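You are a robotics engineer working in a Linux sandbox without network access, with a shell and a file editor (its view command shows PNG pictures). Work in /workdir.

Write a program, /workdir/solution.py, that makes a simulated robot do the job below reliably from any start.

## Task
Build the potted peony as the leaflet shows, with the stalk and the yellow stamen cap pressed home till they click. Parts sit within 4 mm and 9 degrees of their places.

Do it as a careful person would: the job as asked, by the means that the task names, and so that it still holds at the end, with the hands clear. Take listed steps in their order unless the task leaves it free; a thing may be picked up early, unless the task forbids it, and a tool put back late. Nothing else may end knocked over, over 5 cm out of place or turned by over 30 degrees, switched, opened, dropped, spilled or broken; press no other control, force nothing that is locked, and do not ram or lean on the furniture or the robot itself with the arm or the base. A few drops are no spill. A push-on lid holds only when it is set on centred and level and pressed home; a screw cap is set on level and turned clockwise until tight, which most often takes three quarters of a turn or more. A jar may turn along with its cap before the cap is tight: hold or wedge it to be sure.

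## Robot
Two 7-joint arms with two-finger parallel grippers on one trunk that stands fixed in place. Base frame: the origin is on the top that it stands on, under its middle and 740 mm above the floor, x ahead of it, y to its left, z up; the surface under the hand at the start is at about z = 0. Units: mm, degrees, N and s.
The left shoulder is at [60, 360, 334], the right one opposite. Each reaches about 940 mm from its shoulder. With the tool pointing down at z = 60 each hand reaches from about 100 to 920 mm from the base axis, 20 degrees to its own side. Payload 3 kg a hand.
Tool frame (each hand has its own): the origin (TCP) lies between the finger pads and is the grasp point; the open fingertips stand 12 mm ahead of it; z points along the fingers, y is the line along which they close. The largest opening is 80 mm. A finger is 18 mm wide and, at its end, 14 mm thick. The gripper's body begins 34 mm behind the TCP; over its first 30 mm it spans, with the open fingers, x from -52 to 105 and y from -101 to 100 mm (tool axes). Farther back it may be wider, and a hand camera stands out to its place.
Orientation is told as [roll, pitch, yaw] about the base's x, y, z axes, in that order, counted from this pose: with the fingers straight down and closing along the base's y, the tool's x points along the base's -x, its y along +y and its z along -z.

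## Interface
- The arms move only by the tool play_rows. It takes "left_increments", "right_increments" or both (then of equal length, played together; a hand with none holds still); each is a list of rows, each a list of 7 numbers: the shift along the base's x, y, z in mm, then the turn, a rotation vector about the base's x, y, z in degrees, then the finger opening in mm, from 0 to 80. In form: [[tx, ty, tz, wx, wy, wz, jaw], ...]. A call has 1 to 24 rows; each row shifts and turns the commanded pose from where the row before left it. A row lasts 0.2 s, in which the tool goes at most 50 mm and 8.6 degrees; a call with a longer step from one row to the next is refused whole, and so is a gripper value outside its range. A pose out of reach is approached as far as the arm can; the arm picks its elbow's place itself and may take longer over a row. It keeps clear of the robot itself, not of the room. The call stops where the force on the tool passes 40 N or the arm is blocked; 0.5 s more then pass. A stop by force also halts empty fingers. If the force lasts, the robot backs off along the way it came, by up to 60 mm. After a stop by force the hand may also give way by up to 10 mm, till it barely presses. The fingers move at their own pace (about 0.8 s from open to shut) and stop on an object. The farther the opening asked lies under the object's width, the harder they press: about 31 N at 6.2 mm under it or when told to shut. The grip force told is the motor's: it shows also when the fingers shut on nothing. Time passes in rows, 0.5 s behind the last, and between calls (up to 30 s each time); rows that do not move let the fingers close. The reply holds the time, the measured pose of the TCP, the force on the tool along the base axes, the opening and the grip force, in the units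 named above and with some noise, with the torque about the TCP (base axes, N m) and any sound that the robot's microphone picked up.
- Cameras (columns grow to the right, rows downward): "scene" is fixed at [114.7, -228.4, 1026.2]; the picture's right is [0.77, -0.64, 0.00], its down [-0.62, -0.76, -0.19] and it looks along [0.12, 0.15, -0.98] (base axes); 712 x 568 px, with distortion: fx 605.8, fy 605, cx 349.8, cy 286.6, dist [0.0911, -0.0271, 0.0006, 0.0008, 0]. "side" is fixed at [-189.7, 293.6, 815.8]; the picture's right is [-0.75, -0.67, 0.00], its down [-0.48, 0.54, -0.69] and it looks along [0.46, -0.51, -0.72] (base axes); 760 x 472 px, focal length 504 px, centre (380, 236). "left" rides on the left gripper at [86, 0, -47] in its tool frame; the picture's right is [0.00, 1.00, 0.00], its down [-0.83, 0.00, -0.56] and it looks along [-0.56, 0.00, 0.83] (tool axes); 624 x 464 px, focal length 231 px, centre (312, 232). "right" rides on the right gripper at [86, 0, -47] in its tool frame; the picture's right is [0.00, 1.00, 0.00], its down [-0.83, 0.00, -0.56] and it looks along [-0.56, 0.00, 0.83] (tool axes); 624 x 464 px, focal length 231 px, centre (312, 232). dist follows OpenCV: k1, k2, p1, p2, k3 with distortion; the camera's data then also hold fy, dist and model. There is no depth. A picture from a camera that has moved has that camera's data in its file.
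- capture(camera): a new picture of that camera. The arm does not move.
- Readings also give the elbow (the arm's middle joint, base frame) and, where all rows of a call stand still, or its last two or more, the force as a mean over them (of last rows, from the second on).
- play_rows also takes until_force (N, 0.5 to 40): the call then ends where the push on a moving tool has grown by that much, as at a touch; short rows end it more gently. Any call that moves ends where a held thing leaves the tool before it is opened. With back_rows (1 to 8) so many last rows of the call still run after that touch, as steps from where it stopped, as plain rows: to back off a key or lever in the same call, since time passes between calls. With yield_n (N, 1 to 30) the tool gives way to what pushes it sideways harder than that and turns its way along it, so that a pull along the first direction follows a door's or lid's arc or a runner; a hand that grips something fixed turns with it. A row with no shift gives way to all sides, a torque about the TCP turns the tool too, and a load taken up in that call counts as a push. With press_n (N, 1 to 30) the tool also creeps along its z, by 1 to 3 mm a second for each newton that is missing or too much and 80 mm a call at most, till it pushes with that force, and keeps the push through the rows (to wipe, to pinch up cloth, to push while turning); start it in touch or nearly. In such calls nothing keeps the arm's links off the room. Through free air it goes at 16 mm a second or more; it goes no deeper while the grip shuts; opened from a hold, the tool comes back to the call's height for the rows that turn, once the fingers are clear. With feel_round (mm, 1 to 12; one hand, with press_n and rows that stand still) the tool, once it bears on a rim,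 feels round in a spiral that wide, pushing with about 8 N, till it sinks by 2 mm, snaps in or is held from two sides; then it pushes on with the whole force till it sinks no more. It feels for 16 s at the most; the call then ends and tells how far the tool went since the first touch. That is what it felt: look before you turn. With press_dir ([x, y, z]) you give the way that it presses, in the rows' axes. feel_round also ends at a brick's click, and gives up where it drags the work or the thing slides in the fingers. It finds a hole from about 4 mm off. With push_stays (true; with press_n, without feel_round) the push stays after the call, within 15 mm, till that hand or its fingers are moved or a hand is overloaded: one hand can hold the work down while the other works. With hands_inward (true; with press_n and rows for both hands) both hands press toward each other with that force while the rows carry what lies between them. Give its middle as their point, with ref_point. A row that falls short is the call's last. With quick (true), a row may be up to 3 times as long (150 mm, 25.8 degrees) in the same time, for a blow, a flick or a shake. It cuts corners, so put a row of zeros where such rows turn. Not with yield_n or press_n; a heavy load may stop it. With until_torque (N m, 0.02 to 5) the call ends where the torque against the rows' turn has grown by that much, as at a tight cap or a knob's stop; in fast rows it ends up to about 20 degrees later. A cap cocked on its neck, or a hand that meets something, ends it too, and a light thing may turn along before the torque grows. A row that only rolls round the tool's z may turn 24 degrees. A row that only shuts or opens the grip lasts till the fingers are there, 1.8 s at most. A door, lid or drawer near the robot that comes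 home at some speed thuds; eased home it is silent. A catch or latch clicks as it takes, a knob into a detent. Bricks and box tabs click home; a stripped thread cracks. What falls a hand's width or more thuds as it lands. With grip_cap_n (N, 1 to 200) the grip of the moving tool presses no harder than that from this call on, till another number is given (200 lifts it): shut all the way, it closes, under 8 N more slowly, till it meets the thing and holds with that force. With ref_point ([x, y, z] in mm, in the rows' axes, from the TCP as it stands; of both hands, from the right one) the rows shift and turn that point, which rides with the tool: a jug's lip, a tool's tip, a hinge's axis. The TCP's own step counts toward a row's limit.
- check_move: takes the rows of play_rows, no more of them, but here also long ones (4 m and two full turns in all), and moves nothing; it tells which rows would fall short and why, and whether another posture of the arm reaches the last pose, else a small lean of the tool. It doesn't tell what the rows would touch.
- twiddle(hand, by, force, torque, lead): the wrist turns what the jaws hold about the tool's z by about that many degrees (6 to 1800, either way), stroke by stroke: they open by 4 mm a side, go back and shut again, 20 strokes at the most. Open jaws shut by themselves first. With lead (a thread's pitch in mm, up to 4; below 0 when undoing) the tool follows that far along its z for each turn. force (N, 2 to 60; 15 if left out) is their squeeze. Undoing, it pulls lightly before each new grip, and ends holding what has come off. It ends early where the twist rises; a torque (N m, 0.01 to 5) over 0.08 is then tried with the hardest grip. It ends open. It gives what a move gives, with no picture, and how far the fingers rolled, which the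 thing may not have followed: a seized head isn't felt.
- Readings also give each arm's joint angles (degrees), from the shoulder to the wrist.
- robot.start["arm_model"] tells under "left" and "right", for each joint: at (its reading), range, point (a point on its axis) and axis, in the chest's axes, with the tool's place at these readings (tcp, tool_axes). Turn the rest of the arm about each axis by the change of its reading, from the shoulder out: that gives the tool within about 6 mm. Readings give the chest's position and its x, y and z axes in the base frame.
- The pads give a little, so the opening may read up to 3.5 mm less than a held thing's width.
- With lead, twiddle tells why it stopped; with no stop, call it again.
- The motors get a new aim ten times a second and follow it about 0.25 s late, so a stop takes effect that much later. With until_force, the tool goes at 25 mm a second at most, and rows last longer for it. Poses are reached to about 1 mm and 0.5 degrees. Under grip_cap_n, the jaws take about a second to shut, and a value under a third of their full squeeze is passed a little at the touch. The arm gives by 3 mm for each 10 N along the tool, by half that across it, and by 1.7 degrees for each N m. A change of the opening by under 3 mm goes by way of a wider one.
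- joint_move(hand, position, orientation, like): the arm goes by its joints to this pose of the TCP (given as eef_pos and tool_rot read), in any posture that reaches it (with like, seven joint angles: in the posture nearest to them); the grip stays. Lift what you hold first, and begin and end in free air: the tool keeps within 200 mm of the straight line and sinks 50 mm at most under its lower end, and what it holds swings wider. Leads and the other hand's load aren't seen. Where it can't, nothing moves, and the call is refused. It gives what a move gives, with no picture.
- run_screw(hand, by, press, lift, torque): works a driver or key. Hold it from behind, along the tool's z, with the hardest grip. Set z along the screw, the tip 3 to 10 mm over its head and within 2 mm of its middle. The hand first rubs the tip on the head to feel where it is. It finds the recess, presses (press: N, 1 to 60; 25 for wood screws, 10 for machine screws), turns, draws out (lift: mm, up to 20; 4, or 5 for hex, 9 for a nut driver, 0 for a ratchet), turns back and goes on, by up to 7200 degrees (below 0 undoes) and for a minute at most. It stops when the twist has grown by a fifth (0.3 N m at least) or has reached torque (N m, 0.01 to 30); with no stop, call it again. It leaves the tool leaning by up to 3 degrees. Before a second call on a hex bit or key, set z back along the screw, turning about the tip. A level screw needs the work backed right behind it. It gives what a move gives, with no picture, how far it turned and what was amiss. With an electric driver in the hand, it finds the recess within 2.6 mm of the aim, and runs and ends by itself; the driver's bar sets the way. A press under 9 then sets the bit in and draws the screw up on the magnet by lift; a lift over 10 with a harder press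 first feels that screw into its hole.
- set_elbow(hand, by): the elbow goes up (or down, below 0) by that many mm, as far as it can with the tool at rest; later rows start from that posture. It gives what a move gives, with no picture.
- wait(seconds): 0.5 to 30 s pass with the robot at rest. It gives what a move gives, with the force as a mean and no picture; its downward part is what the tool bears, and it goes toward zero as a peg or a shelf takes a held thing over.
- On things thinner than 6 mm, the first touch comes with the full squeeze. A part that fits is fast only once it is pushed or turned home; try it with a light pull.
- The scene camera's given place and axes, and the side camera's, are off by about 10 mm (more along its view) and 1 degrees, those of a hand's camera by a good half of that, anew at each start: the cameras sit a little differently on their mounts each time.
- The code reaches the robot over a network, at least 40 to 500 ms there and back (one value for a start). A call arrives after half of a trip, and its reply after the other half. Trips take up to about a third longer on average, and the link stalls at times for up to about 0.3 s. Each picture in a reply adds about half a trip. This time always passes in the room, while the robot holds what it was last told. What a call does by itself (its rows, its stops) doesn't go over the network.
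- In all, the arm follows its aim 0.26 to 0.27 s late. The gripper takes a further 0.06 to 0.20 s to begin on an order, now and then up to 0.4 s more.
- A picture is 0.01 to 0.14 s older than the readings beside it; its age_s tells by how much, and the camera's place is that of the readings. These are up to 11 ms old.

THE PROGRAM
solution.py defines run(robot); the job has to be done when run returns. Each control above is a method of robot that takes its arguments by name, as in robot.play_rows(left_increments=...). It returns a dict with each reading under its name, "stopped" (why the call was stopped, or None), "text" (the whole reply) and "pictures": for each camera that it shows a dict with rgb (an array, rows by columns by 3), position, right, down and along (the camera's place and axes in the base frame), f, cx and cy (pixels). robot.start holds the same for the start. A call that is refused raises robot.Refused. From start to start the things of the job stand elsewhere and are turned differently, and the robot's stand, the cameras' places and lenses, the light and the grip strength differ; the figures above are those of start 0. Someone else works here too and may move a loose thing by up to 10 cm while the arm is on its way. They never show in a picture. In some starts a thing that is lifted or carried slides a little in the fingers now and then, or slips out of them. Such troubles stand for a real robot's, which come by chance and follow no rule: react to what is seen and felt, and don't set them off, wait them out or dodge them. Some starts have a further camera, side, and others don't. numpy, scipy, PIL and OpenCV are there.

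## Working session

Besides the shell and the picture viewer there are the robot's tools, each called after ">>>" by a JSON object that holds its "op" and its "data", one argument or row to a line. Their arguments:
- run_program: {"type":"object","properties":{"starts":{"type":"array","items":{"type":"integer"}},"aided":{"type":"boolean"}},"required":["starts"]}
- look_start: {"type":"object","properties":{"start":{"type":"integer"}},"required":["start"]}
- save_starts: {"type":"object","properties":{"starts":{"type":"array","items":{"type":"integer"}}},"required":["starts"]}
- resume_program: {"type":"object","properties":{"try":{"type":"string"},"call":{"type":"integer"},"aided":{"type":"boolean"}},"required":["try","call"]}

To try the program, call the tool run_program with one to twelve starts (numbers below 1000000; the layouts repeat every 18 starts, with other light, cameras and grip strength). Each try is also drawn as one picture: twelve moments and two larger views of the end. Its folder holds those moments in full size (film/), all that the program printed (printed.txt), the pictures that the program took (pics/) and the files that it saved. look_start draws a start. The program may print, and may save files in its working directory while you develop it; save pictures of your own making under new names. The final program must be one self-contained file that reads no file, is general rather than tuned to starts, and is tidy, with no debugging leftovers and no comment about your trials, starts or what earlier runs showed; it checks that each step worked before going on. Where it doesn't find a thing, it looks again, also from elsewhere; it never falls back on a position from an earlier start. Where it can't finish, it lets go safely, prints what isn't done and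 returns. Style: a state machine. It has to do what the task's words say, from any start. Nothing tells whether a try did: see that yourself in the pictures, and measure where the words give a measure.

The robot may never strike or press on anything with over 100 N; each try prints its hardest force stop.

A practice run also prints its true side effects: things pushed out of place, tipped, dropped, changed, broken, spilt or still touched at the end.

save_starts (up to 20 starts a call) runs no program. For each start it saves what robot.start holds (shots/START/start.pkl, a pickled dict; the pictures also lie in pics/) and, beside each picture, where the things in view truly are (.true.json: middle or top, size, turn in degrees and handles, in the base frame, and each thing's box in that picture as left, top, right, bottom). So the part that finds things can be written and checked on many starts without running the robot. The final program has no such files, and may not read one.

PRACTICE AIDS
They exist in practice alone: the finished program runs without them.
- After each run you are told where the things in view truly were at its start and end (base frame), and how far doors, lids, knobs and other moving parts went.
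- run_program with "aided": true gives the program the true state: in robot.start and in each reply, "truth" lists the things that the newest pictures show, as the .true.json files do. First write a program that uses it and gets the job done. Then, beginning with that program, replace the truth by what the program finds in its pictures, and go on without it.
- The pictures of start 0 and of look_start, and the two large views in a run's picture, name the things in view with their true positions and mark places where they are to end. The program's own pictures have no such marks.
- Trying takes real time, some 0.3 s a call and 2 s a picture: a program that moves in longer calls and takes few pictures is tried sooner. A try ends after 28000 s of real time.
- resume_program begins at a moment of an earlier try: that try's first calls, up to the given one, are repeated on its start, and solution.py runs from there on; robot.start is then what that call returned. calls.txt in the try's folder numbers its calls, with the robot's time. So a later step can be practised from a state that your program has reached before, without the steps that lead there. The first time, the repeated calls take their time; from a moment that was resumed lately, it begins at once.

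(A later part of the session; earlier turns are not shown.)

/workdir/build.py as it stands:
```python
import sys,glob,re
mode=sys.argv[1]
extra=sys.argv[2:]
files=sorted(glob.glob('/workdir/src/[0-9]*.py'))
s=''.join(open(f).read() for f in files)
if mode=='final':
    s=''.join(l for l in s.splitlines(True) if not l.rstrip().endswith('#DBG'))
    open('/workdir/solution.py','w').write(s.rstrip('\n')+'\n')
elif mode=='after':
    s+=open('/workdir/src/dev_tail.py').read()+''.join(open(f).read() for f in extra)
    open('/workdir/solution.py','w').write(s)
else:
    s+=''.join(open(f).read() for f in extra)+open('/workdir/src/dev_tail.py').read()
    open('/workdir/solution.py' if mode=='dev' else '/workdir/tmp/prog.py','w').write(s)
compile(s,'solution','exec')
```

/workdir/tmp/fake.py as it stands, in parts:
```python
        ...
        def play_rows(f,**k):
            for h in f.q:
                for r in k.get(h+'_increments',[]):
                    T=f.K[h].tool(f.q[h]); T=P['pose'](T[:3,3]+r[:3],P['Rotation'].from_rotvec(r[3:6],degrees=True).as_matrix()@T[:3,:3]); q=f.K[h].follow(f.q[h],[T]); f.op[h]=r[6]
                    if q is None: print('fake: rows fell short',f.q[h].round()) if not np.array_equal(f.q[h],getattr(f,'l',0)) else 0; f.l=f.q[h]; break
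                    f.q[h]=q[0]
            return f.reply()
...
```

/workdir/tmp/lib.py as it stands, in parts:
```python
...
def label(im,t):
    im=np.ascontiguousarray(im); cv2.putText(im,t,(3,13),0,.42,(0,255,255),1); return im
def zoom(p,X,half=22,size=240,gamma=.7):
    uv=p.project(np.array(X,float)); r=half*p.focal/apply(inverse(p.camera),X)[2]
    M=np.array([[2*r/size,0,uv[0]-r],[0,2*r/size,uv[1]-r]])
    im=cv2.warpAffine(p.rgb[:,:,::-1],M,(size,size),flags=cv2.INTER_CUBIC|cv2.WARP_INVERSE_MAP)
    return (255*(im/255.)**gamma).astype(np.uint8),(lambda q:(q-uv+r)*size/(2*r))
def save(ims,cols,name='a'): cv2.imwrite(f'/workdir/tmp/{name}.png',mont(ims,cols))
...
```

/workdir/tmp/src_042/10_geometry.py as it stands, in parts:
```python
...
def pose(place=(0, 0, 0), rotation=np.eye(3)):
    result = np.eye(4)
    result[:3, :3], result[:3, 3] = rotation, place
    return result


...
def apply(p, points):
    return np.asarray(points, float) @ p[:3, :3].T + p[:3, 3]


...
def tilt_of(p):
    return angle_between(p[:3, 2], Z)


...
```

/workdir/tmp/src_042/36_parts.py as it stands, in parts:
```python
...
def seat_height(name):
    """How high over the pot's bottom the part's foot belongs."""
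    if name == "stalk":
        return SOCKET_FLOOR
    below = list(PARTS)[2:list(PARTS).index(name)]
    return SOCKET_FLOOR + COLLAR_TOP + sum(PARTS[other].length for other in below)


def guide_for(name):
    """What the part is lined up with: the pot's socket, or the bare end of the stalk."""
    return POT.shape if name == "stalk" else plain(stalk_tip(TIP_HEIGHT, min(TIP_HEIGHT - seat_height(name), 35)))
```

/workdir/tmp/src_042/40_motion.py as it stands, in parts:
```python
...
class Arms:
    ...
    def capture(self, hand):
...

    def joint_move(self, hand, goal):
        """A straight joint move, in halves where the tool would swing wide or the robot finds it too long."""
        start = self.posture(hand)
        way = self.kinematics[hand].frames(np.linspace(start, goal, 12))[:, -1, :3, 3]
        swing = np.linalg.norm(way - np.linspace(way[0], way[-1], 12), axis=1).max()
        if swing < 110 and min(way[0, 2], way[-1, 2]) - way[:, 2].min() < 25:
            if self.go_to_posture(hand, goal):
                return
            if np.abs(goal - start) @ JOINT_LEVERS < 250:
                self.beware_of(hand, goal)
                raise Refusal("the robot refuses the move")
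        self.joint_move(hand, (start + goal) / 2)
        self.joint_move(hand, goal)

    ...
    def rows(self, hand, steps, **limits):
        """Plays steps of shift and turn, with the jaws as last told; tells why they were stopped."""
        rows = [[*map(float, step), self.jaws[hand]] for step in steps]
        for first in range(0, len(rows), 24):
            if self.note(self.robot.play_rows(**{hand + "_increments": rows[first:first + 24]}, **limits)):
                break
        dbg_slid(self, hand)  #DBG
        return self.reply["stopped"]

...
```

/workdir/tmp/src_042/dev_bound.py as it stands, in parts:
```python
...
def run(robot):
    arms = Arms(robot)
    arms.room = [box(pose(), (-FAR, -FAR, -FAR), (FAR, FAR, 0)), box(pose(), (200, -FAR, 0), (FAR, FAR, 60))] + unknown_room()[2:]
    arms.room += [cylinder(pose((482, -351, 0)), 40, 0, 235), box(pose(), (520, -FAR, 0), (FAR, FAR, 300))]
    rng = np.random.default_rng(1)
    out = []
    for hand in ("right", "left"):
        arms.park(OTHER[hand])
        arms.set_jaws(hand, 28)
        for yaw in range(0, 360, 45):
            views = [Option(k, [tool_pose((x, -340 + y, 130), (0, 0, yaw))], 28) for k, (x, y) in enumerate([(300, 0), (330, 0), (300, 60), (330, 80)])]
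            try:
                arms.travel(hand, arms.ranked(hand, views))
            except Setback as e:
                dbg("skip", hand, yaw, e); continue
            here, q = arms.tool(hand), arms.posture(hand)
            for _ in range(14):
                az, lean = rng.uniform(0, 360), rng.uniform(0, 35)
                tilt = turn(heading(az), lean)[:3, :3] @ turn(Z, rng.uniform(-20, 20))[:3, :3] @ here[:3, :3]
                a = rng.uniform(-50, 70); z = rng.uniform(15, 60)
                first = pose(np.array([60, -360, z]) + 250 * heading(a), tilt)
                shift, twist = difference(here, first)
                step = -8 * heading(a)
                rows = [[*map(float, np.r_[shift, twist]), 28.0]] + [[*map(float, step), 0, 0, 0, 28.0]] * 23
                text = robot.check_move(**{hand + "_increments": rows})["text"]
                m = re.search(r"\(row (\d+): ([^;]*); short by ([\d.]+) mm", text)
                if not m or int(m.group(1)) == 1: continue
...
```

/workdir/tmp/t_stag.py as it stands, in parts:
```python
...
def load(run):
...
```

>>> {"op": "resume_program", "data": {
  "try": "042_start63",
  "call": 681,
  "aided": true
}}

```text
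start 63: the program ran to its end; ended at 1049 s after 9 calls; force stops 0; side effects: none; picture: runs/043_start63/film.png
truly, at the start (base frame, mm): weighted pot middle [345.0, 0.0, 41.0], turned -90.0 degrees; large leaf spray middle [431.0, 180.0, 18.0], turned -90.0 degrees; stem sleeve middle [245.0, 79.0, 21.0], turned -89.0 degrees; small leaf spray middle [260.0, 256.0, 18.0], turned 158.0 degrees; stem sleeve middle [429.0, -21.0, 21.0], turned -60.0 degrees; calyx middle [250.0, -29.0, 15.0], turned 36.0 degrees; large petal ring middle [435.0, -140.0, 24.0], turned -90.0 degrees; medium petal ring middle [219.0, -327.0, 16.0], turned 35.0 degrees; small petal ring middle [161.0, -10.0, 14.0], turned 164.0 degrees; flower stalk middle [482.0, -251.0, 113.0], turned -90.0 degrees; stamen cap middle [207.0, -136.0, 8.0], turned 93.0 degrees; leaflet middle [625.0, 0.0, 133.0], turned -90.0 degrees; teal t-shirt middle [493.0, -472.0, 26.0]; shirt basket middle [495.0, -480.0, 30.0], turned -90.0 degrees; folded teal t-shirt middle [450.0, 415.0, 31.0], turned -89.0 degrees; peony board middle [365.0, 0.0, 18.0], turned -90.0 degrees
truly, at the end (base frame, mm): weighted pot middle [345.0, 0.0, 41.0], turned -90.0 degrees; large leaf spray middle [346.0, -15.0, 110.0], turned -89.0 degrees; stem sleeve middle [345.0, 1.0, 169.0], turned 96.0 degrees; small leaf spray middle [335.0, -7.0, 150.0], turned -147.0 degrees; stem sleeve middle [345.0, 1.0, 128.0], turned 96.0 degrees; calyx middle [345.0, 2.0, 189.0], turned 112.0 degrees; large petal ring middle [345.0, 0.0, 212.0], turned -43.0 degrees; medium petal ring middle [346.0, 0.0, 228.0], turned -144.0 degrees; small petal ring middle [346.0, -1.0, 241.0], turned 113.0 degrees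; flower stalk middle [345.0, 0.0, 149.0], turned -45.0 degrees; stamen cap middle [345.0, 0.0, 255.0], turned 164.0 degrees; peony board middle [365.0, 0.0, 18.0], turned -90.0 degrees; folded teal t-shirt middle [450.0, 415.0, 31.0], turned -89.0 degrees; leaflet middle [625.0, 0.0, 133.0], turned -90.0 degrees; folded teal t-shirt middle [460.0, 420.0, 10.0], turned -91.0 degrees
snap [([344.4, 0.7, 277.7], [0.3, 0.1, 0.2], 0.2)] stopped in row 11 (r
[('small petal ring', [346.0, -1.0, 241.0], [228.0, 255.0]), ('flower stalk', [345.0, 0.0, 149.0], [44.0, 254.0]), ('stamen cap', [345.0, 0.0, 255.0], [245.0, 265.0])]
None [([344.7, 0.8, 277.7], [-0.4, 0.1, 1.0], 0.2)] stopped in row 6 (ri
[('small petal ring', [346.0, -1.0, 241.0], [228.0, 255.0]), ('flower stalk', [345.0, 0.0, 149.0], [44.0, 254.0]), ('stamen cap', [345.0, 0.0, 255.0], [245.0, 265.0])]
None [([345.2, 0.9, 277.7], [-0.7, -0.5, 1.6], 0.2)] stopped in row 6 (ri
[('small petal ring', [346.0, -1.0, 241.0], [228.0, 255.0]), ('flower stalk', [345.0, 0.0, 149.0], [44.0, 254.0]), ('stamen cap', [345.0, 0.0, 255.0], [245.0, 265.0])]
None [([344.1, 0.9, 277.6], [-1.3, -0.6, 0.2], 0.2)] stopped in row 6 (ri
[('small petal ring', [346.0, -1.0, 241.0], [227.0, 255.0]), ('flower stalk', [345.0, 0.0, 149.0], [44.0, 254.0]), ('stamen cap', [345.0, 0.0, 255.0], [245.0, 265.0])]
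None [([343.5, -0.7, 317.7], [-0.1, -0.1, 0.8], 0.2)] 
[('small petal ring', [346.0, -1.0, 241.0], [228.0, 255.0]), ('flower stalk', [345.0, 0.0, 149.0], [44.0, 254.0]), ('stamen cap', [345.0, 0.0, 255.0], [245.0, 265.0])]
```

```bash
cd /workdir && python3 - <<'E'
import glob,re
for f in sorted(glob.glob('/workdir/runs/0[0-3]*/printed.txt')):
    L=open(f).read().split('\n'); idx=[i for i,l in enumerate(L) if " thread ['stamen cap" in l]
    if not idx: continue
    out=[]
    for l in L[idx[-1]:]:
        t=l.split('] ',1)[-1].strip()
        if t.startswith('heard'): out.append(t[6:].upper())
        elif t.startswith('threaded'): out.append('thr'+'/'.join(t.split()[1:3]))
        elif t.startswith('seat') or t.startswith('pressed'): out.append(t[0]+'%.1f'%float(t.split('[')[1].split(']')[0].split()[2]))
    print(f.split('/')[-2][:3],f.split('/')[-2][9:],*out,end=' | ')
E
echo; grep -B6 -A3 "heard.*pop" runs/018_start33/printed.txt | cut -c1-140
```

```text
017 17 thr5/4.75 s0.8 p3.5 s0.6 SNAP p2.5 s-0.3 | 017 7 thr5/5.13 s1.9 SNAP p3.6 s1.5 | 018 18 | 018 22 thr7/7.15 s1.9 SNAP p9.4 s1.9 | 018 24 thr5/5.53 s1.9 SNAP p8.1 s0.4 | 018 28 thr7/6.98 s1.8 SNAP p8.2 s0.8 | 021 36 thr7/6.69 s1.9 SNAP p10.4 p10.5 s0.9 | 021 37 thr5/4.27 s1.8 SNAP p10.4 p10.3 s0.6 | 021 38 thr7/6.68 s1.9 SNAP p10.6 p10.6 s1.3 | 021 39 thr5/4.55 s2.0 SNAP p10.7 p10.7 s1.0 | 021 41 thr7/6.74 s1.4 SNAP p9.9 p9.9 s0.7 | 021 43 thr5/4.12 s1.4 SNAP p10.1 p9.8 s-0.1 | 021 44 thr7/6.29 s2.0 SNAP p10.5 p10.3 s1.1 | 021 45 thr7/7.39 s1.4 SNAP p10.5 p10.2 s0.9 | 021 51 thr7/7.27 s1.6 SNAP p10.0 p10.1 s0.5 | 023 40 thr5/5.26 s1.9 SNAP p10.3 p10.2 s0.9 | 023 42 thr7/6.43 s0.7 SNAP p9.3 p9.3 s0.3 | 023 46 thr5/4.43 s1.9 SNAP p10.2 p10.2 s0.7 | 023 47 thr5/4.61 s1.4 SNAP p10.2 p10.2 s0.9 | 023 49 thr7/7.05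 s1.3 SNAP p9.8 p9.6 s0.2 | 023 50 thr7/6.48 s1.7 SNAP p9.8 p9.5 s-0.2 | 023 52 thr7/7.54 s1.5 SNAP p9.8 p10.0 s0.7 | 023 53 thr5/4.78 s2.2 SNAP p10.4 p10.5 s1.0 | 025 17 thr7/7.03 s1.5 SNAP p10.1 p10.0 s0.7 | 025 7 thr7/6.82 s2.6 SNAP p11.0 p11.0 s1.1 | 025 9 thr7/6.18 s0.8 SNAP p9.2 p9.5 s-0.0 | 028 48 thr7/6.44 s1.9 SNAP p10.5 p10.4 s0.8 | 028 58 thr5/5.79 s1.4 SNAP p10.1 p10.2 s0.5 | 028 69 thr7/6.67 s1.6 SNAP p10.2 p10.0 s0.3 | 030 54 thr7/6.33 s1.1 SNAP p9.7 p9.5 s0.4 | 
[430.3 c232]   fit [48, 49] [0.82 0.93] [82. 82.] [95.] [296.9 -66.7   7. ] z[ 0. -0.  1.]
[430.3 c232]   fit [48, 49] [0.71 0.79] [71. 64.] [56. 60. 51. 56.] [296.4 -66.2 314.2] z[-0.089  0.043  0.995]
[430.3 c232]   eyes [(-83, 134), (-41, 130)]
[430.3 c232]   in hand [0.74 0.01 0.37] tilt 5.69 tcp r,h 2.62 20.72 lean 5.69 was 0.00
[430.3 c232]   plant [ 0.5  -0.11  0.56] [296.92 -66.72 252.97]
[430.3 c232] thread ['lower sleeve'] left s55 cpu 143
[441.1 c237] heard pop
[441.1 c237]   threaded 35 18.59 [0.0, 0.5, -0.2] 13.30
[441.1 c237] release ['lower sleeve'] left s56 cpu 143
[444.5 c240] check ['lower sleeve'] left s57 cpu 144
```

```bash
cd /workdir && cat > tmp/t_cap.py <<'E'
__name__='x'
exec(open('/workdir/tmp/t_stag.py').read())
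ims=[]
s,pot=63,(345,0,8)
P=load('/workdir/runs/042_start%d'%s)[-10:]
seat=pose(pot)@pose(seat_height('stamen cap')*Z)
print('plant',guide_for('stamen cap').fit(P[:2],[pose(pot)],(15,15,3),0.3)[:3,3])
for p in P[:6]: ims.append(label(zoom(p,apply(seat,8*Z),20,210)[0],'%d %s'%(p.n,p.hand)))
for k in 2,4,6,8:
    f=CAP.shape.fit(P[k:k+2],[seat],(4,4,8)); print(P[k].n,P[k].hand,None if f is None else (f[:3,3]-seat[:3,3],tilt_of(f)))
save(ims,6)
E
OMP_NUM_THREADS=1 python3 tmp/t_cap.py
```

```text
plant [345.16   0.1    7.86]
731 left (array([0.67, 1.38, 2.35]), np.float64(0.3643945143927915))
750 left (array([1.16, 0.31, 2.71]), np.float64(2.5382337499029557))
767 left (array([1.06, 0.71, 2.97]), np.float64(2.2109737959937474))
785 left (array([1.16, 0.56, 2.99]), np.float64(2.4070360927208845))
```

View /workdir/tmp/a.png

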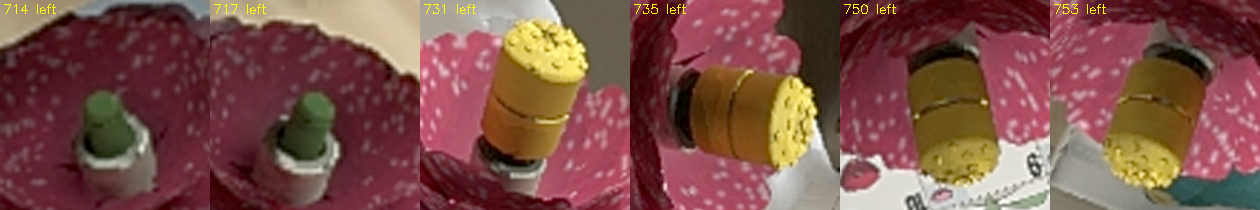

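```bash
cd /workdir && grep -n "heard" runs/018_start22/printed.txt | tr '\n' ' '; echo; grep -A16 "thread \['stamen cap" runs/018_start22/printed.txt | cut -c1-150; tail -32 runs/018_start22/calls.txt | sed 's/play_rows/P/; s/joint_move/J/; s/capture/C/; s/ s / /' | tr '\n' ';'; ls -d runs/*start22; for d in runs/019* runs/020* runs/037*; do echo == $d; head -c 1500 $d/printed.txt; done
```

```text
63:[220.9 c113] heard snap 86:[311.6 c160] heard thud 111:[415.7 c217] heard thud 304:[1174.1 c653] heard snap 
[1128.2 c627] thread ['stamen cap'] right s106 cpu 280
[1137.2 c631]   threaded 7 7.15 [-0.6, 0.1, -0.8] 14.30
[1137.2 c631] release ['stamen cap'] right s107 cpu 280
[1140.8 c634] check ['stamen cap'] right s108 cpu 280
[1147.7 c638] joints off left [  83.25  -51.47  -44.43  157.15  141.93   -7.03 -115.  ] [-0.55 -0.13  2.53  1.55 -7.53  0.23  9.6 ]
[1155.5 c644]   fit [96, 97] [0.8  0.75] [79. 80.] [87.] [313.7  42.9 246.9] z[-0.023  0.014  1.   ]
[1155.5 c644]   seat [0.05 0.33 1.92] 1.56 0.13
[1155.5 c644] press_cap ['stamen cap'] right s109 cpu 282
[1174.1 c653] heard snap
[1174.1 c653]   pressed [0.72 0.53 9.43] [-0.7, 0.4, 0.4]
[1175.8 c654] check ['stamen cap'] right s110 cpu 282
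[1191.6 c665]   fit [98, 99] [0.59 0.71] [79. 80.] [62.] [313.8  43.  246.8] z[-0.004  0.016  1.   ]
[1191.6 c665]   seat [0.15 0.38 1.85] 0.94 0.18
[1191.6 c665] next_part ['stamen cap'] right s111 cpu 284
[1191.6 c665] finish [] right s112 cpu 284
The peony is built.
[1195.5 c666] cpu 282.06 pictures 99 MB 412
620 1143.2 J;621 1144.2 J;622 1145.4 P;623 1147.7 J;624 1148.6 P;625 1148.7 C;626 1151.8 J;627 1154.6 J;628 1155.5 P;629 1155.5 C;630 1159.4 J;631 1161.9 J;632 1163.5 P;633 1165.1 J;634 1167.4 J;635 1169.4 P;636 1170.2 P;637 1171.0 P;638 1174.1 P;639 1175.8 P;640 1178.1 J;641 1179.1 J;642 1180.5 P;643 1183.1 J;644 1183.9 P;645 1184.0 C;646 1185.4 J;647 1188.1 J;648 1190.8 J;649 1191.6 P;650 1191.7 C;651 1195.5 J;runs/018_start22
runs/019_start22
runs/037_start22
== runs/019_start22
start 1176.3 [314.6, 44.2, 277.7] [-0.1, -1.4, 1.1] snap stopped in row 12 (right hand): the force on the tool changed by as much as was asked; the commanded pose now lies on the row's line, as far along as 
time: 1176.3
left_eef_pos: [400.2, 329.9, 420.3]
left_tool_rot: [-0.1, -0.1, -0.1]
left_force: [0.1, -1.4, 0.3]
left_ft_torque: [-0.01, -0.03, -0.02]
left_opening: 79.6
left_finger_force: 0.0
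left_joint angles: [36.7, -44.5, -24.0, 141.8, -16.8, 80.4, 21.8]
left_elbow: [-53.6, 488.4, 609.6]
right_eef_pos: [314.6, 44.2, 277.7]
right_tool_rot: [0.0, -0.3, 30.2]
right_force: [-0.1, -1.4, 1.1]
right_ft_torque: [0.0, 0.0, 0.01]
right_opening: 0.1
right_finger_force: 19.2
right_joint angles: [51.9, -8.3, 5.8, 136.7, 0.9, 51.2, 26.9]
right_elbow: [74.2, -326.5, 657.9]
right joints allow a turn about the tool's z of: [90.0, -240.0]
chest position: [-0.0, -0.0, 334.1]
chest axes: [[1.0, 0.0, 0.0], [0.0, 1.0, 0.0], [0.0, 0.0, 1.0]]
head pan, tilt: [4.7, 63.5]
heard: snap
stopped in row 12 (right hand): the force on the tool changed by as much as was asked; the commanded pose now lies on the row's 
['stopped', 'text', 'time', 'left_eef_pos', 'left_tool_rot', 'left_force', 'left_ft_torque', 'left_opening', 'left_finger_force', 'left_joint angles', 'left_elbow', 'right_eef_pos', 'right_tool_rot', 'right_force', 'right_ft_torque', 'right_opening', 'right_finger_force', 'right_joint angles', 'right_elbow', "right joints allow a turn about the tool's z of", 'chest position', 'chest axes'== runs/020_start13
[12.8 c8] edge left [ -2.  -4.  45. 166. -65. -21.  63.] [5.65 5.65] True
[19.4 c13] edge left [ -1. -29.  56. 162. -75.  14. 101.] [13.74 13.74] True
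[29.1 c19] edge left [  1. -30.  60. 164. -92.  43. -21.] [3.1 3.1] True
[37.5 c24] edge left [   0.  -24.   30.  170. -138.  -25.   91.] [11.64 11.64] True
[45.9 c29] edge left [ 22. -28.  30. 170. -44. -14.  98.] [15.06 15.06] True
[55.7 c35] edge left [ -5.  12.  42. 158. -28. 118.  26.] [18.32 18.32] True
[68.0 c42] edge left [ 13. -11.  49. 166. -51. -17.  22.] [11.54 11.54] True
[74.5 c47] refused left [ -4. -21.  42. 169. -33.  -8.  93.] [ -6. -21.  42. 170. -42.  -7. 101.]
[74.5 c47] edge left [ -6. -21.  42. 168. -42.  -7. 101.] [16.05  5.02] False
[84.6 c53] edge left [  1.  -8.  38. 154.  25. 127. 106.] [11.89 11.89] True
[91.1 c58] edge left [ 12. -22.  16. 152.  16. 140.  73.] [8.66 8.66] True
[99.9 c63] edge left [ 16.  -7.  52. 148.  12. 128. -46.] [13.54 13.54] True
[101.2 c65] refused left [ 15.  -7.  52. 136.  12. 128. -46.] [ 18.   0.  13. 146. -25. 166. -24.]
[109.9 c71] STOPPED joint_move stopped (left hand): the arm was blocked (arm near the robot's body);  [([165.6, 363.7, 442.0], 80.1)] None
[109.9 c71] setback the left arm was stopped on its way: stopped (left hand): the arm was blocked (arm near the robot's body); the commanded pose is now the measured one
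[116.5 c76] edge left [ -5. -24. -16. 158.  19. 168. -30.] [8.27 8.27] True
[118.1 c78] refused left [ -4. -24. -17. 140.  19. 168. -29.] [-15. -16.== runs/020_start14
[7.4 c6] edge left [  5. -23.  19. 170. -19.  92.  -9.] [22.91 22.91] True
[14.8 c12] edge left [ 13. -20.  48. 166. -97.   1. -57.] [10.99 10.99] True
[22.4 c17] edge left [ 18.  -1.  39. 168. -48. -26.  70.] [13.17 13.17] True
[28.4 c22] edge left [ 20. -25.  44. 166. -58.  29.  62.] [9.98 9.98] True
[34.2 c27] edge left [ 22. -23.  43. 166. -90.  67.  71.] [10.89 10.89] True
[40.7 c32] edge left [ -3.  -8.  60. 152. -34. 143.  73.] [7.83 7.83] True
[48.9 c38] refused left [ -4. -11.  63. 162. -59. -11.  45.] [ -1. -10.  60. 164. -60. -10.  45.]
[48.9 c38] edge left [ -1. -10.  60. 162. -60. -10.  45.] [17.9  6.9] False
[54.2 c43] edge left [ -2. -28.  53. 164. -67. -25.  67.] [7.84 7.84] True
[60.4 c48] edge left [-12. -33.  60. 164. -53.  -1.   7.] [13.59 13.59] True
[66.3 c53] edge left [-22. -34.  52. 166. -99.  -4.  22.] [7.42 7.42] True
[72.3 c58] edge left [-15. -29.  60. 166. -45. -27.  75.] [11.01 11.01] True
[80.7 c65] edge left [  -7.  -27.   60.  170. -119.   62.   69.] [4.43 4.43] True
[88.2 c70] edge left [-38. -19.  55. 168. -39.  87. -42.] [10.58 10.58] True
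[94.7 c75] edge left [-40. -29.  43. 166. -60.  11. -34.] [9.83 9.83] True
[100.5 c80] edge left [ -28.  -31.   40.  170. -106.   -6.  -49.] [13.44 13.44] True
[106.6 c85] edge left [-37. -20.  60. 162. -80.  50. -67.] [10.26 10.26] True
[113.0 c90] edge left [-23. -14.  24. 170. -69. 118. -46.] [8.66 8.66] True
[121.2 c96] edge left [ -14.  -33.   39.  170. -115.    2.   14.] [24.35 24.35] True
[128.3 c== runs/020_start2
[8.6 c8] mat 0.35 [367.5  -2.5   0. ] z[0. 0. 1.] 1.00
[74.4 c59] calibration 6898 0.53 [-1.61 -1.94 -5.21 -0.55  0.8  -0.16  0.43 -2.47 11.28  0.74 -0.66  0.78]
[74.4 c59] mat 0.44 [365.   0.   0.] z[0. 0. 1.] 0.00
[74.4 c59]   spot green 44 0.87 [342.   0.]
[74.4 c59]   spot green 71.50 0.93 [430. 196.]
[74.4 c59]   spot pale 52.50 0.82 [ 436. -140.]
[74.4 c59]   spot green 52 0.95 [298. 130.]
[74.4 c59]   spot pink 42.75 0.71 [ 206. -268.]
[74.4 c59]   spot green 4 0.28 None
[74.4 c59]   spot pink 27.75 0.82 [ 156. -102.]
[74.4 c59]   spot green 26.60 0.93 [458.  56.]
[74.4 c59]   spot yellow 8 0.88 [198. 134.]
[74.4 c59]   spot green 7 0.89 [ 332. -110.]
[74.4 c59]   spot green 7 0.80 [134. 130.]
[115.4 c67]   fit [19, 20] [1.11 0.98] [72. 72.] [285. 286. 285. 285.] [345.1  -0.1   7.7] z[-0.002  0.001  1.   ]
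[115.4 c67] find ['small petal ring'] left s1 cpu 55
[132.0 c75]   fit [21, 22] [1.09 1.1 ] [69. 69.] [179. 180. 179. 179.] [ 151.5 -103.5   -0.5] z[ 0.013 -0.011  1.   ]
[132.0 c75]   fit [21, 22] [0.64 0.27] [57. 57.] [ 20. -11.  14.   0.] [ 141.5 -107.5   36.5] z[ 0.188 -0.017 -0.982]
[132.0 c75] pick ['small petal ring'] right s2 cpu 60
[132.0 c75]   options 0 right
[140.4 c76]   options 0 left
[140.4 c76]   options 0 right
[140.4 c76]   options 0 left
[148.2 c81]   still at [0.61] [189] [0. 0. 0.]
[154.7 c85]   shut 54.60 53.50 [-0.5  -0.29 -0.  ] 0.00
[173.1 c98]   fit [24, 25] [0.76 0.82] [57. 57.] [94. 87. 95. 94.] [449.4   1.8 399.4] z[-0.008 -1.     0.021]
== runs/020_start3
[14.7 c8] edge left [  2. -24.  24. 166.   1. 101. -75.] [9.11 9.11] True
[21.7 c13] edge left [ -3.  -9.  -3. 156. -28. 135. -15.] [13.6 13.6] True
[28.6 c18] edge left [ 16. -12. -32. 168.  33. 101.  18.] [8.02 8.02] True
[36.5 c24] edge left [ 13. -17. -52. 166.  27. 159.  52.] [4.01 4.01] True
[38.1 c26] refused left [ 13. -17. -52. 144.  27. 159.  52.] [ 40.  13. -12. 140.   2. 172.  54.]
[40.1 c28] refused left [ 26.  -2. -32. 142.  15. 165.  53.] [ 40.  13. -12. 140.   2. 172.  54.]
[46.1 c34] refused left [ 41.  13. -12. 160.   2. 172.  53.] [ 40.  13. -12. 162.   2. 172.  54.]
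[46.1 c34] edge left [ 40.  13. -12. 160.   2. 172.  54.] [11.12  4.48] False
[58.0 c41] edge left [ 43. -19. -35. 170. -90.  -4.  90.] [3.44 3.44] True
[65.0 c46] edge left [ 39. -24. -21. 170. -81. -23.  22.] [24.72 24.72] True
[73.2 c52] edge left [  47.  -31.  -17.  170. -104.   58.   49.] [18.6 18.6] True
[81.3 c57] edge left [ 40. -34. -52. 164. -93.  54.  23.] [9.35 9.35] True
[90.7 c63] edge left [ 54. -27. -50. 164. -61. 141. -53.] [7.82 7.82] True
[98.2 c68] edge left [  53.  -21.  -54.  164.  -87.   97. -103.] [11.14 11.14] True
[107.2 c74] edge left [ 54. -32. -60. 164. -88.  22. -98.] [3.38 3.38] True
[115.4 c80] edge left [  55.  -11.  -60.  168. -141.   87. -151.] [8.45 8.45] True
[124.0 c85] edge left [  20.   -3.  -35.  168. -105.  102.  -29.] [5.28 5.28] True
[132.7 c91] edge left [ 27. -21. -52. 164. -94.  13.  10.] [9.09 9.09] True
[140.0 c97] edge left [ 22. -14. -60. 170. == runs/020_start4
[13.3 c8] edge left [-13. -25.  43. 168. -97.  78. -40.] [8.42 8.42] True
[21.6 c14] edge left [  3. -11.  52. 166. -49. -27.   6.] [11.46 11.46] True
[27.7 c19] edge left [-15. -32.  27. 170. -58.  23. -44.] [8.54 8.54] True
[33.4 c24] edge left [-31. -23.  49. 164. -77.  36.  -2.] [10.41 10.41] True
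[38.5 c29] edge left [-42. -29.  60. 162. -81.  49.  -8.] [10.35 10.35] True
[46.3 c35] edge left [-48. -13.  52. 166. -43. 126.  78.] [3.66 3.66] True
[53.0 c40] edge left [-70. -27.  42. 168. -45.  44. 101.] [12.96 12.96] True
[59.0 c45] edge left [-121.  -20.   50.  170.  -28.   17.  114.] [16.52 16.52] True
[64.6 c50] edge left [-128.  -23.   48.  170.  -30.  -19.   85.] [15.53 15.53] True
[71.9 c56] edge left [-127.   -4.   57.  164.  -95.   56.  105.] [8.32 8.32] True
[78.1 c61] edge left [-97. -26.  43. 166. -69.  18.  38.] [6.6 6.6] True
[83.6 c66] edge left [-88. -25.  44. 166. -69.  49.  61.] [5.03 5.03] True
[91.2 c72] edge left [ -70.  -35.   57.  164. -141.  -13.  -22.] [11.39 11.39] True
[97.2 c77] edge left [-106.  -21.   19.  170. -156.   12.  -47.] [11.98 11.98] True
[104.5 c82] edge left [-100.  -19.   13.  170.  -69.  -12.   69.] [23.41 23.41] True
[111.2 c87] edge left [-117.  -13.   60.  170.  -29.   -7.  -15.] [11.18 11.18] True
[118.0 c92] edge left [-104.  -28.   59.  166. -109.    6.  -28.] [10.89 10.89] True
[122.9 c97] edge left [-106.  -28.   50.  166.  -97.   -1.  -27.] [8.66 8.66] True
[128.6 c102] edge left [-78.  -6.  40. 168. -57. -24. -31.] [4.9== runs/020_start5
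[8.9 c7] mat 0.31 [365.   -7.5   0. ] z[0. 0. 1.] -1.00
[90.2 c58] calibration 5991 0.55 [  4.15   6.39   2.07   0.03  -0.8   -0.    -0.02 -10.39  -4.27  -1.24   0.81  -0.02]
[90.2 c58] mat 0.44 [365.   0.   0.] z[0. 0. 1.] 0.00
[90.2 c58]   spot green 44 0.89 [446.  -8.]
[90.2 c58]   spot green 71.50 0.91 [430. 196.]
[90.2 c58]   spot pale 52.50 0.85 [ 436. -142.]
[90.2 c58]   spot green 52 0.84 [220. 234.]
[90.2 c58]   spot pink 42.75 0.90 [ 288. -196.]
[90.2 c58]   spot green 4 0.28 None
[90.2 c58]   spot pink 27.75 0.89 [226. -64.]
[90.2 c58]   spot green 26.60 0.92 [288.  36.]
[90.2 c58]   spot yellow 8 0.94 [142. -42.]
[90.2 c58]   spot green 7 0.95 [298. -20.]
[90.2 c58]   spot green 7 0.94 [344.  54.]
[134.1 c66]   fit [19, 20] [1.15 1.1 ] [72. 72.] [290. 290. 290. 290.] [446.5  -8.7   8.1] z[-0.002 -0.003  1.   ]
[134.1 c66] find ['large petal ring'] right s1 cpu 54
[147.9 c73]   fit [21, 22] [0.68 0.83] [69. 69.] [91. 92. 91. 91.] [ 435.  -139.8    7.6] z[-0.004 -0.003  1.   ]
[147.9 c73]   fit [21, 22] [0.36 0.55] [57. 57.] [-14.  -1.   2.   2.] [ 434.7 -140.7   26.3] z[-0.176  0.457 -0.872]
[147.9 c73] pick ['large petal ring'] right s2 cpu 59
[147.9 c73]   options 0 right
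[158.0 c75]   options 0 left
[158.0 c75]   options 0 right
[158.0 c75]   options 0 left
[166.2 c80]   still at [0.44] [189] [-1. -1.  0.]
[176.0 c86]   shut 13.60 11 [0.8  0.67 0.7 ] 31.00
[199.5 c99]   fit [24, 25] [0.82 0.85] [57. 57.] [62. 65. 62. 62.] [448.6  -3.6 394.4] z[-0.025 -1.    -0.0== runs/020_start8
[6.7 c6] mat 0.38 [362.5 -47.5   0. ] z[0. 0. 1.] -1.00
[78.6 c57] calibration 8646 0.52 [-1.03  2.3  -1.74 -0.16 -0.19 -0.36 -2.45 -2.84  0.1  -0.19 -0.03 -0.21]
[78.6 c57] mat 0.45 [365. -50.   0.] z[0. 0. 1.] 0.00
[78.6 c57]   spot green 44 0.86 [376. -30.]
[78.6 c57]   spot green 71.50 0.92 [430. 146.]
[78.6 c57]   spot pale 52.50 0.78 [ 436. -190.]
[78.6 c57]   spot green 52 0.88 [142.  84.]
[78.6 c57]   spot pink 42.75 0.88 [ 300. -228.]
[78.6 c57]   spot green 4 0.28 None
[78.6 c57]   spot pink 27.75 0.86 [188. -26.]
[78.6 c57]   spot green 26.60 0.88 [292.  82.]
[78.6 c57]   spot yellow 8 0.99 [ 288. -336.]
[78.6 c57]   spot green 7 0.93 [472. 232.]
[78.6 c57]   spot green 7 0.81 [178. 190.]
[120.0 c64]   fit [19, 20] [1.12 0.97] [72. 72.] [282. 282. 281. 282.] [377.2 -30.1   7.9] z[0.    0.004 1.   ]
[120.0 c64] find ['small leaf spray'] right s1 cpu 56
[137.4 c72]   fit [21, 22] [0.94 0.83] [72. 72.] [209. 209. 209. 209.] [141.   84.   -0.1] z[ 0.006 -0.005  1.   ]
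[137.4 c72]   fit [21, 22] [1.   0.89] [56. 56.] [84. 85. 79. 90.] [141.3  83.5  16.2] z[ 0.153  0.01  -0.988]
[137.4 c72] pick ['small leaf spray'] left s2 cpu 71
[137.4 c72]   options 0 left
[154.8 c73]   options 0 right
[154.8 c73]   options 0 left
[154.8 c73]   options 0 right
[163.4 c78]   still at [0.67] [168] [1. 0. 0.]
[172.5 c84]   shut 24.20 25 [-1.03 -0.54 -0.6 ] 0.00
[177.6 c88] refused left [ 43.  12.  29. 145. 162. -29.  52.] [ 32.   0.  11. 147. 131.  25.  47.]
[193.7 c98]   fit [24, 25] [0== runs/037_start22
[6.7 c7] mat 0.35 [315.  45.   0.] z[0. 0. 1.] 0.00
[67.4 c59] calibration 7322 0.47 [-1.57  1.64 -0.39 -0.21  0.15  1.   -1.58  0.52  0.97  0.53  0.55  0.24]
[67.4 c59] mat 0.43 [315.  50.   0.] z[0. 0. 1.] 0.00
[67.4 c59]   spot green 44 0.88 [312.  42.]
[67.4 c59]   spot green 71.50 0.92 [380. 246.]
[67.4 c59]   spot pale 52.50 0.89 [ 346. -156.]
[67.4 c59]   spot green 52 0.88 [ 68. 210.]
[67.4 c59]   spot pink 42.75 0.90 [ 208. -166.]
[67.4 c59]   spot green 4 0.28 None
[67.4 c59]   spot pink 27.75 0.88 [176.  20.]
[67.4 c59]   spot green 26.60 0.89 [186. 140.]
[67.4 c59]   spot yellow 8 0.98 [346. -74.]
[67.4 c59]   spot green 7 0.90 [260. 196.]
[67.4 c59]   spot green 7 0.87 [108. -12.]
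[95.8 c69]   fit [19, 20] [1.01 1.05] [72. 72.] [278. 278. 278. 278.] [313.8  42.9   7.7] z[0.001 0.001 1.   ]
[95.8 c69] find ['medium petal ring'] left s1 cpu 20
[116.3 c80]   fit [21, 22] [1.14 1.1 ] [69. 69.] [154. 154. 155. 155.] [ 207.8 -162.6    7.5] z[ 0.001 -0.022  1.   ]
[116.3 c80]   fit [21, 22] [1.16 1.04] [57. 57.] [82. 84. 43. 72.] [ 207.8 -162.8   23.5] z[ 0.113 -0.059 -0.992]
[116.3 c80] pick ['medium petal ring'] right s2 cpu 22
[131.7 c88]   still at [0.6] [189] [-1.  0.  0.]
[139.4 c94]   shut 12.90 11 [-0.04 -0.9   1.6 ] 26.00
[150.0 c99] drop from [245. -75. 208.] z[-0.321  0.557 -0.766]
[151.1 c100] heard thud
[153.7 c102] find ['medium petal ring'] right s3 cpu 23
[165.4 c111]   fit [24, 25] [0.16 0.37] [69. 69.] [-52. -54. -53. -61.] [238.2 -86.6  16.1] z[-0.038
```

```bash
cd /workdir && cat > solution.py <<'E'
import numpy as np
def run(robot):
    h = "right"; R = [robot.start]
    def go(goal, jaw, pace, **k):
        d = np.array(goal) - R[0][h + "_eef_pos"]; n = min(24, int(np.linalg.norm(d) / pace) + 1)
        R[0] = r = robot.play_rows(right_increments=[[*map(float, d / n), 0, 0, 0, jaw]] * n, **k); return r
    def still(jaw, n=1, dz=0.0):
        R[0] = r = robot.play_rows(right_increments=[[0, 0, dz, 0, 0, 0, jaw]] + [[0, 0, 0, 0, 0, 0, jaw]] * (n - 1)); return r
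    def truth():
        return [t["foot_top_z"][0] for t in robot.capture(camera="scene")["truth"] if t["name"] in ("stamen cap", "weighted pot", "flower stalk")]
    go((345, 0, 288), 0, 5); still(32); go((345, 0, 266), 32, 4); go((345, 0, 266), 32, 4); still(0, 3)
    for k in range(10):
        r = still(0, 4, 1.0); print(r[h + "_eef_pos"][2], r[h + "_force"][2], r.get("heard"), end=" | ")
    print(truth())
E
```

```text
(no output)
```

>>> {"op": "resume_program", "data": {
  "try": "042_start63",
  "call": 681,
  "aided": true
}}

```text
start 63: the program ran to its end; ended at 1061 s after 16 calls; force stops 0; side effects: peony cap is still touched; picture: runs/044_start63/film.png
truly, at the start (base frame, mm): weighted pot middle [345.0, 0.0, 41.0], turned -90.0 degrees; large leaf spray middle [431.0, 180.0, 18.0], turned -90.0 degrees; stem sleeve middle [245.0, 79.0, 21.0], turned -89.0 degrees; small leaf spray middle [260.0, 256.0, 18.0], turned 158.0 degrees; stem sleeve middle [429.0, -21.0, 21.0], turned -60.0 degrees; calyx middle [250.0, -29.0, 15.0], turned 36.0 degrees; large petal ring middle [435.0, -140.0, 24.0], turned -90.0 degrees; medium petal ring middle [219.0, -327.0, 16.0], turned 35.0 degrees; small petal ring middle [161.0, -10.0, 14.0], turned 164.0 degrees; flower stalk middle [482.0, -251.0, 113.0], turned -90.0 degrees; stamen cap middle [207.0, -136.0, 8.0], turned 93.0 degrees; leaflet middle [625.0, 0.0, 133.0], turned -90.0 degrees; teal t-shirt middle [493.0, -472.0, 26.0]; shirt basket middle [495.0, -480.0, 30.0], turned -90.0 degrees; folded teal t-shirt middle [450.0, 415.0, 31.0], turned -89.0 degrees; peony board middle [365.0, 0.0, 18.0], turned -90.0 degrees
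truly, at the end (base frame, mm): weighted pot middle [345.0, 0.0, 41.0], turned -90.0 degrees; large leaf spray middle [346.0, -15.0, 110.0], turned -89.0 degrees; small leaf spray middle [335.0, -7.0, 150.0], turned -147.0 degrees; large petal ring middle [345.0, 0.0, 212.0], turned -37.0 degrees; medium petal ring middle [345.0, 0.0, 228.0], turned -129.0 degrees; small petal ring middle [346.0, 0.0, 241.0], turned 132.0 degrees; flower stalk middle [345.0, 0.0, 149.0], turned -45.0 degrees; stamen cap middle [345.0, -1.0, 264.0], turned 164.0 degrees; peony board middle [365.0, 0.0, 18.0], turned -90.0 degrees; leaflet middle [625.0, 0.0, 133.0], turned -90.0 degrees; folded teal t-shirt middle [450.0, 415.0, 31.0], turned -89.0 degrees; folded teal t-shirt middle [460.0, 420.0, 10.0], turned -91.0 degrees
267.7 3.6 None | 268.1 -0.5 None | 268.1 -3.2 None | 269.9 0.2 pop | 270.8 1.1 None | 271.7 0.6 None | 272.7 -0.1 None | 273.7 0.0 None | 274.7 0.4 None | 276.1 0.3 None | [8.0, 44.0, 254.0]
```

```bash
cd /workdir && python3 - <<'E'
s=open('solution.py').read()
s=s[:s.index('    go((345, 0, 288)')]+'''    rng = np.random.default_rng(1)
    for cycle in range(60):
        go((345, 0, 288), 32, 4); go((345, 0, 267), 32, 4); still(0, 2)
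        out = []
        for k in range(6):
            r = still(0, 3, 1.2); out.append(r[h + "_force"][2])
            if r.get("heard"): break
        print("pull", min(out), r.get("heard"), end=" | ")
        still(0, 1, 1.0); still(32); go((345, 0, 292), 32, 8); still(0)
        o = rng.uniform(-1.5, 1.5, 2)
        go((345 + o[0], o[1], 290 + rng.uniform(0, 2)), 0, 4)
        r = go((345 + o[0], o[1], 267), 0, 2, until_force=14)
        print(cycle, r.get("heard"), r[h + "_eef_pos"][2], end=" ")
        if r[h + "_eef_pos"][2] > 278.4: print("PROUD", o.round(1), truth(), end=" ")
'''
open('solution.py','w').write(s); open('tmp/cap_cycle.py','w').write(s)
E
```

```text
(no output)
```

>>> {"op": "resume_program", "data": {
  "try": "042_start63",
  "call": 681,
  "aided": true
}}

```text
start 63: the program ran to its end; ended at 1909 s after 648 calls; force stops 0; side effects: none; picture: runs/045_start63/film.png
truly, at the start (base frame, mm): weighted pot middle [345.0, 0.0, 41.0], turned -90.0 degrees; large leaf spray middle [431.0, 180.0, 18.0], turned -90.0 degrees; stem sleeve middle [245.0, 79.0, 21.0], turned -89.0 degrees; small leaf spray middle [260.0, 256.0, 18.0], turned 158.0 degrees; stem sleeve middle [429.0, -21.0, 21.0], turned -60.0 degrees; calyx middle [250.0, -29.0, 15.0], turned 36.0 degrees; large petal ring middle [435.0, -140.0, 24.0], turned -90.0 degrees; medium petal ring middle [219.0, -327.0, 16.0], turned 35.0 degrees; small petal ring middle [161.0, -10.0, 14.0], turned 164.0 degrees; flower stalk middle [482.0, -251.0, 113.0], turned -90.0 degrees; stamen cap middle [207.0, -136.0, 8.0], turned 93.0 degrees; leaflet middle [625.0, 0.0, 133.0], turned -90.0 degrees; teal t-shirt middle [493.0, -472.0, 26.0]; shirt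 basket middle [495.0, -480.0, 30.0], turned -90.0 degrees; folded teal t-shirt middle [450.0, 415.0, 31.0], turned -89.0 degrees; peony board middle [365.0, 0.0, 18.0], turned -90.0 degrees
truly, at the end (base frame, mm): weighted pot middle [345.0, 0.0, 41.0], turned -90.0 degrees; large leaf spray middle [347.0, -15.0, 110.0], turned -88.0 degrees; small leaf spray middle [335.0, -7.0, 150.0], turned -147.0 degrees; large petal ring middle [345.0, 0.0, 212.0], turned -35.0 degrees; medium petal ring middle [345.0, 1.0, 228.0], turned -117.0 degrees; small petal ring middle [346.0, 1.0, 241.0], turned 153.0 degrees; flower stalk middle [345.0, 0.0, 149.0], turned -45.0 degrees; stamen cap middle [345.0, 0.0, 255.0], turned 163.0 degrees; peony board middle [365.0, 0.0, 18.0], turned -90.0 degrees; leaflet middle [625.0, 0.0, 133.0], turned -90.0 degrees; folded teal t-shirt middle [450.0, 415.0, 31.0], turned -89.0 degrees; folded teal t-shirt middle [460.0, 420.0, 10.0], turned -91.0 degrees
pull -2.2 pop | 0 snap 277.7 pull -2.6 pop | 1 snap 277.6 pull -2.1 pop | 2 snap 277.8 pull -3.1 pop | 3 snap 277.8 pull -2.9 pop | 4 snap 277.7 pull -3.0 pop | 5 snap 278.9 PROUD [-0.1 -1.1] [8.0, 44.0, 247.0] pull -3.6 pop | 6 snap 277.9 pull -3.6 pop | 7 snap 277.7 pull -2.9 pop | 8 snap 277.7 pull -2.3 pop | 9 snap 277.6 pull -2.0 pop | 10 snap 277.9 pull -1.7 pop | 11 snap 277.7 pull -3.8 pop | 12 snap 277.7 pull -3.0 pop | 13 snap 277.6 pull -2.0 pop | 14 snap 277.8 pull 0.4 pop | 15 snap 277.7 pull -2.2 pop | 16 snap 277.7 pull 0.9 pop | 17 snap 277.6 pull -0.1 pop | 18 snap 277.6 pull -0.6 pop | 19 snap 277.7 pull -0.3 pop | 20 snap 277.9 pull 0.3 pop | 21 snap 277.5 pull -2.4 pop | 22 snap 277.9 pull 0.7 pop | 23 snap 277.7 pull -3.6 pop | 24 snap 277.6 pull -2.8 pop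 | 25 snap 277.7 pull -2.2 pop | 26 snap 277.7 pull 0.3 pop | 27 snap 277.5 pull -2.4 pop | 28 snap 277.7 pull -3.3 pop | 29 snap 277.7 pull -2.9 pop | 30 snap 277.7 pull 0.4 pop | 31 snap 277.7 pull -3.7 pop | 32 snap 277.9 pull -3.4 pop | 33 snap 277.7 pull -2.4 pop | 34 snap 277.8 pull 0.4 pop | 35 snap 277.7 pull -3.4 pop | 36 snap 277.8 pull -3.2 pop | 37 snap 277.7 pull -2.6 pop | 38 snap 277.6 pull -3.0 pop | 39 snap 277.8 pull -1.9 pop | 40 snap 277.8 pull 0.6 pop | 41 snap 277.7 pull -3.2 pop | 42 snap 277.7 pull 0.0 pop | 43 snap 277.8 pull -2.8 pop | 44 snap 277.8 pull -3.5 pop | 45 snap 277.7 pull -1.0 pop | 46 snap 277.9 pull -2.9 pop | 47 snap 277.8 pull 0.1 pop | 48 snap 277.6 pull -0.7 pop | 49 snap 277.7 pull -3.2 pop | 50 snap 277.7 pull -0.2 pop | 51 snap 277.7 pull -2.8 pop | 52 snap 277.7 pull -2.4 pop | 53 snap 277.8 pull -2.4 pop | 54 snap 277.8 pull -2.7 pop | 55 snap 277.9 pull -0.2 pop | 56 snap 277.5 pull -3.6 pop | 57 snap 277.7 pull -0.2 pop | 58 snap 277.6 pull -0.5 pop | 59 snap 277.7
```

```bash
cd /workdir && python3 build.py final && md5sum solution.py tmp/solution_042.py && wc -l solution.py && ls runs | tail -8 && ls runs/042_start84 && ls runs/042_start84/film
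```

```text
bff3ec85e0186b88986b5f107b859f37  solution.py
bff3ec85e0186b88986b5f107b859f37  tmp/solution_042.py
2364 solution.py
042_start76
042_start78
042_start84
042_start88
042_start90
043_start63
044_start63
045_start63
calls.txt
film
film.png
pics
printed.txt
solution.py
00_0s.png
01_36s.png
02_72s.png
03_146s.png
04_207s.png
05_290s.png
06_407s.png
07_564s.png
08_734s.png
09_907s.png
10_1060s.png
11_1227s.png
```

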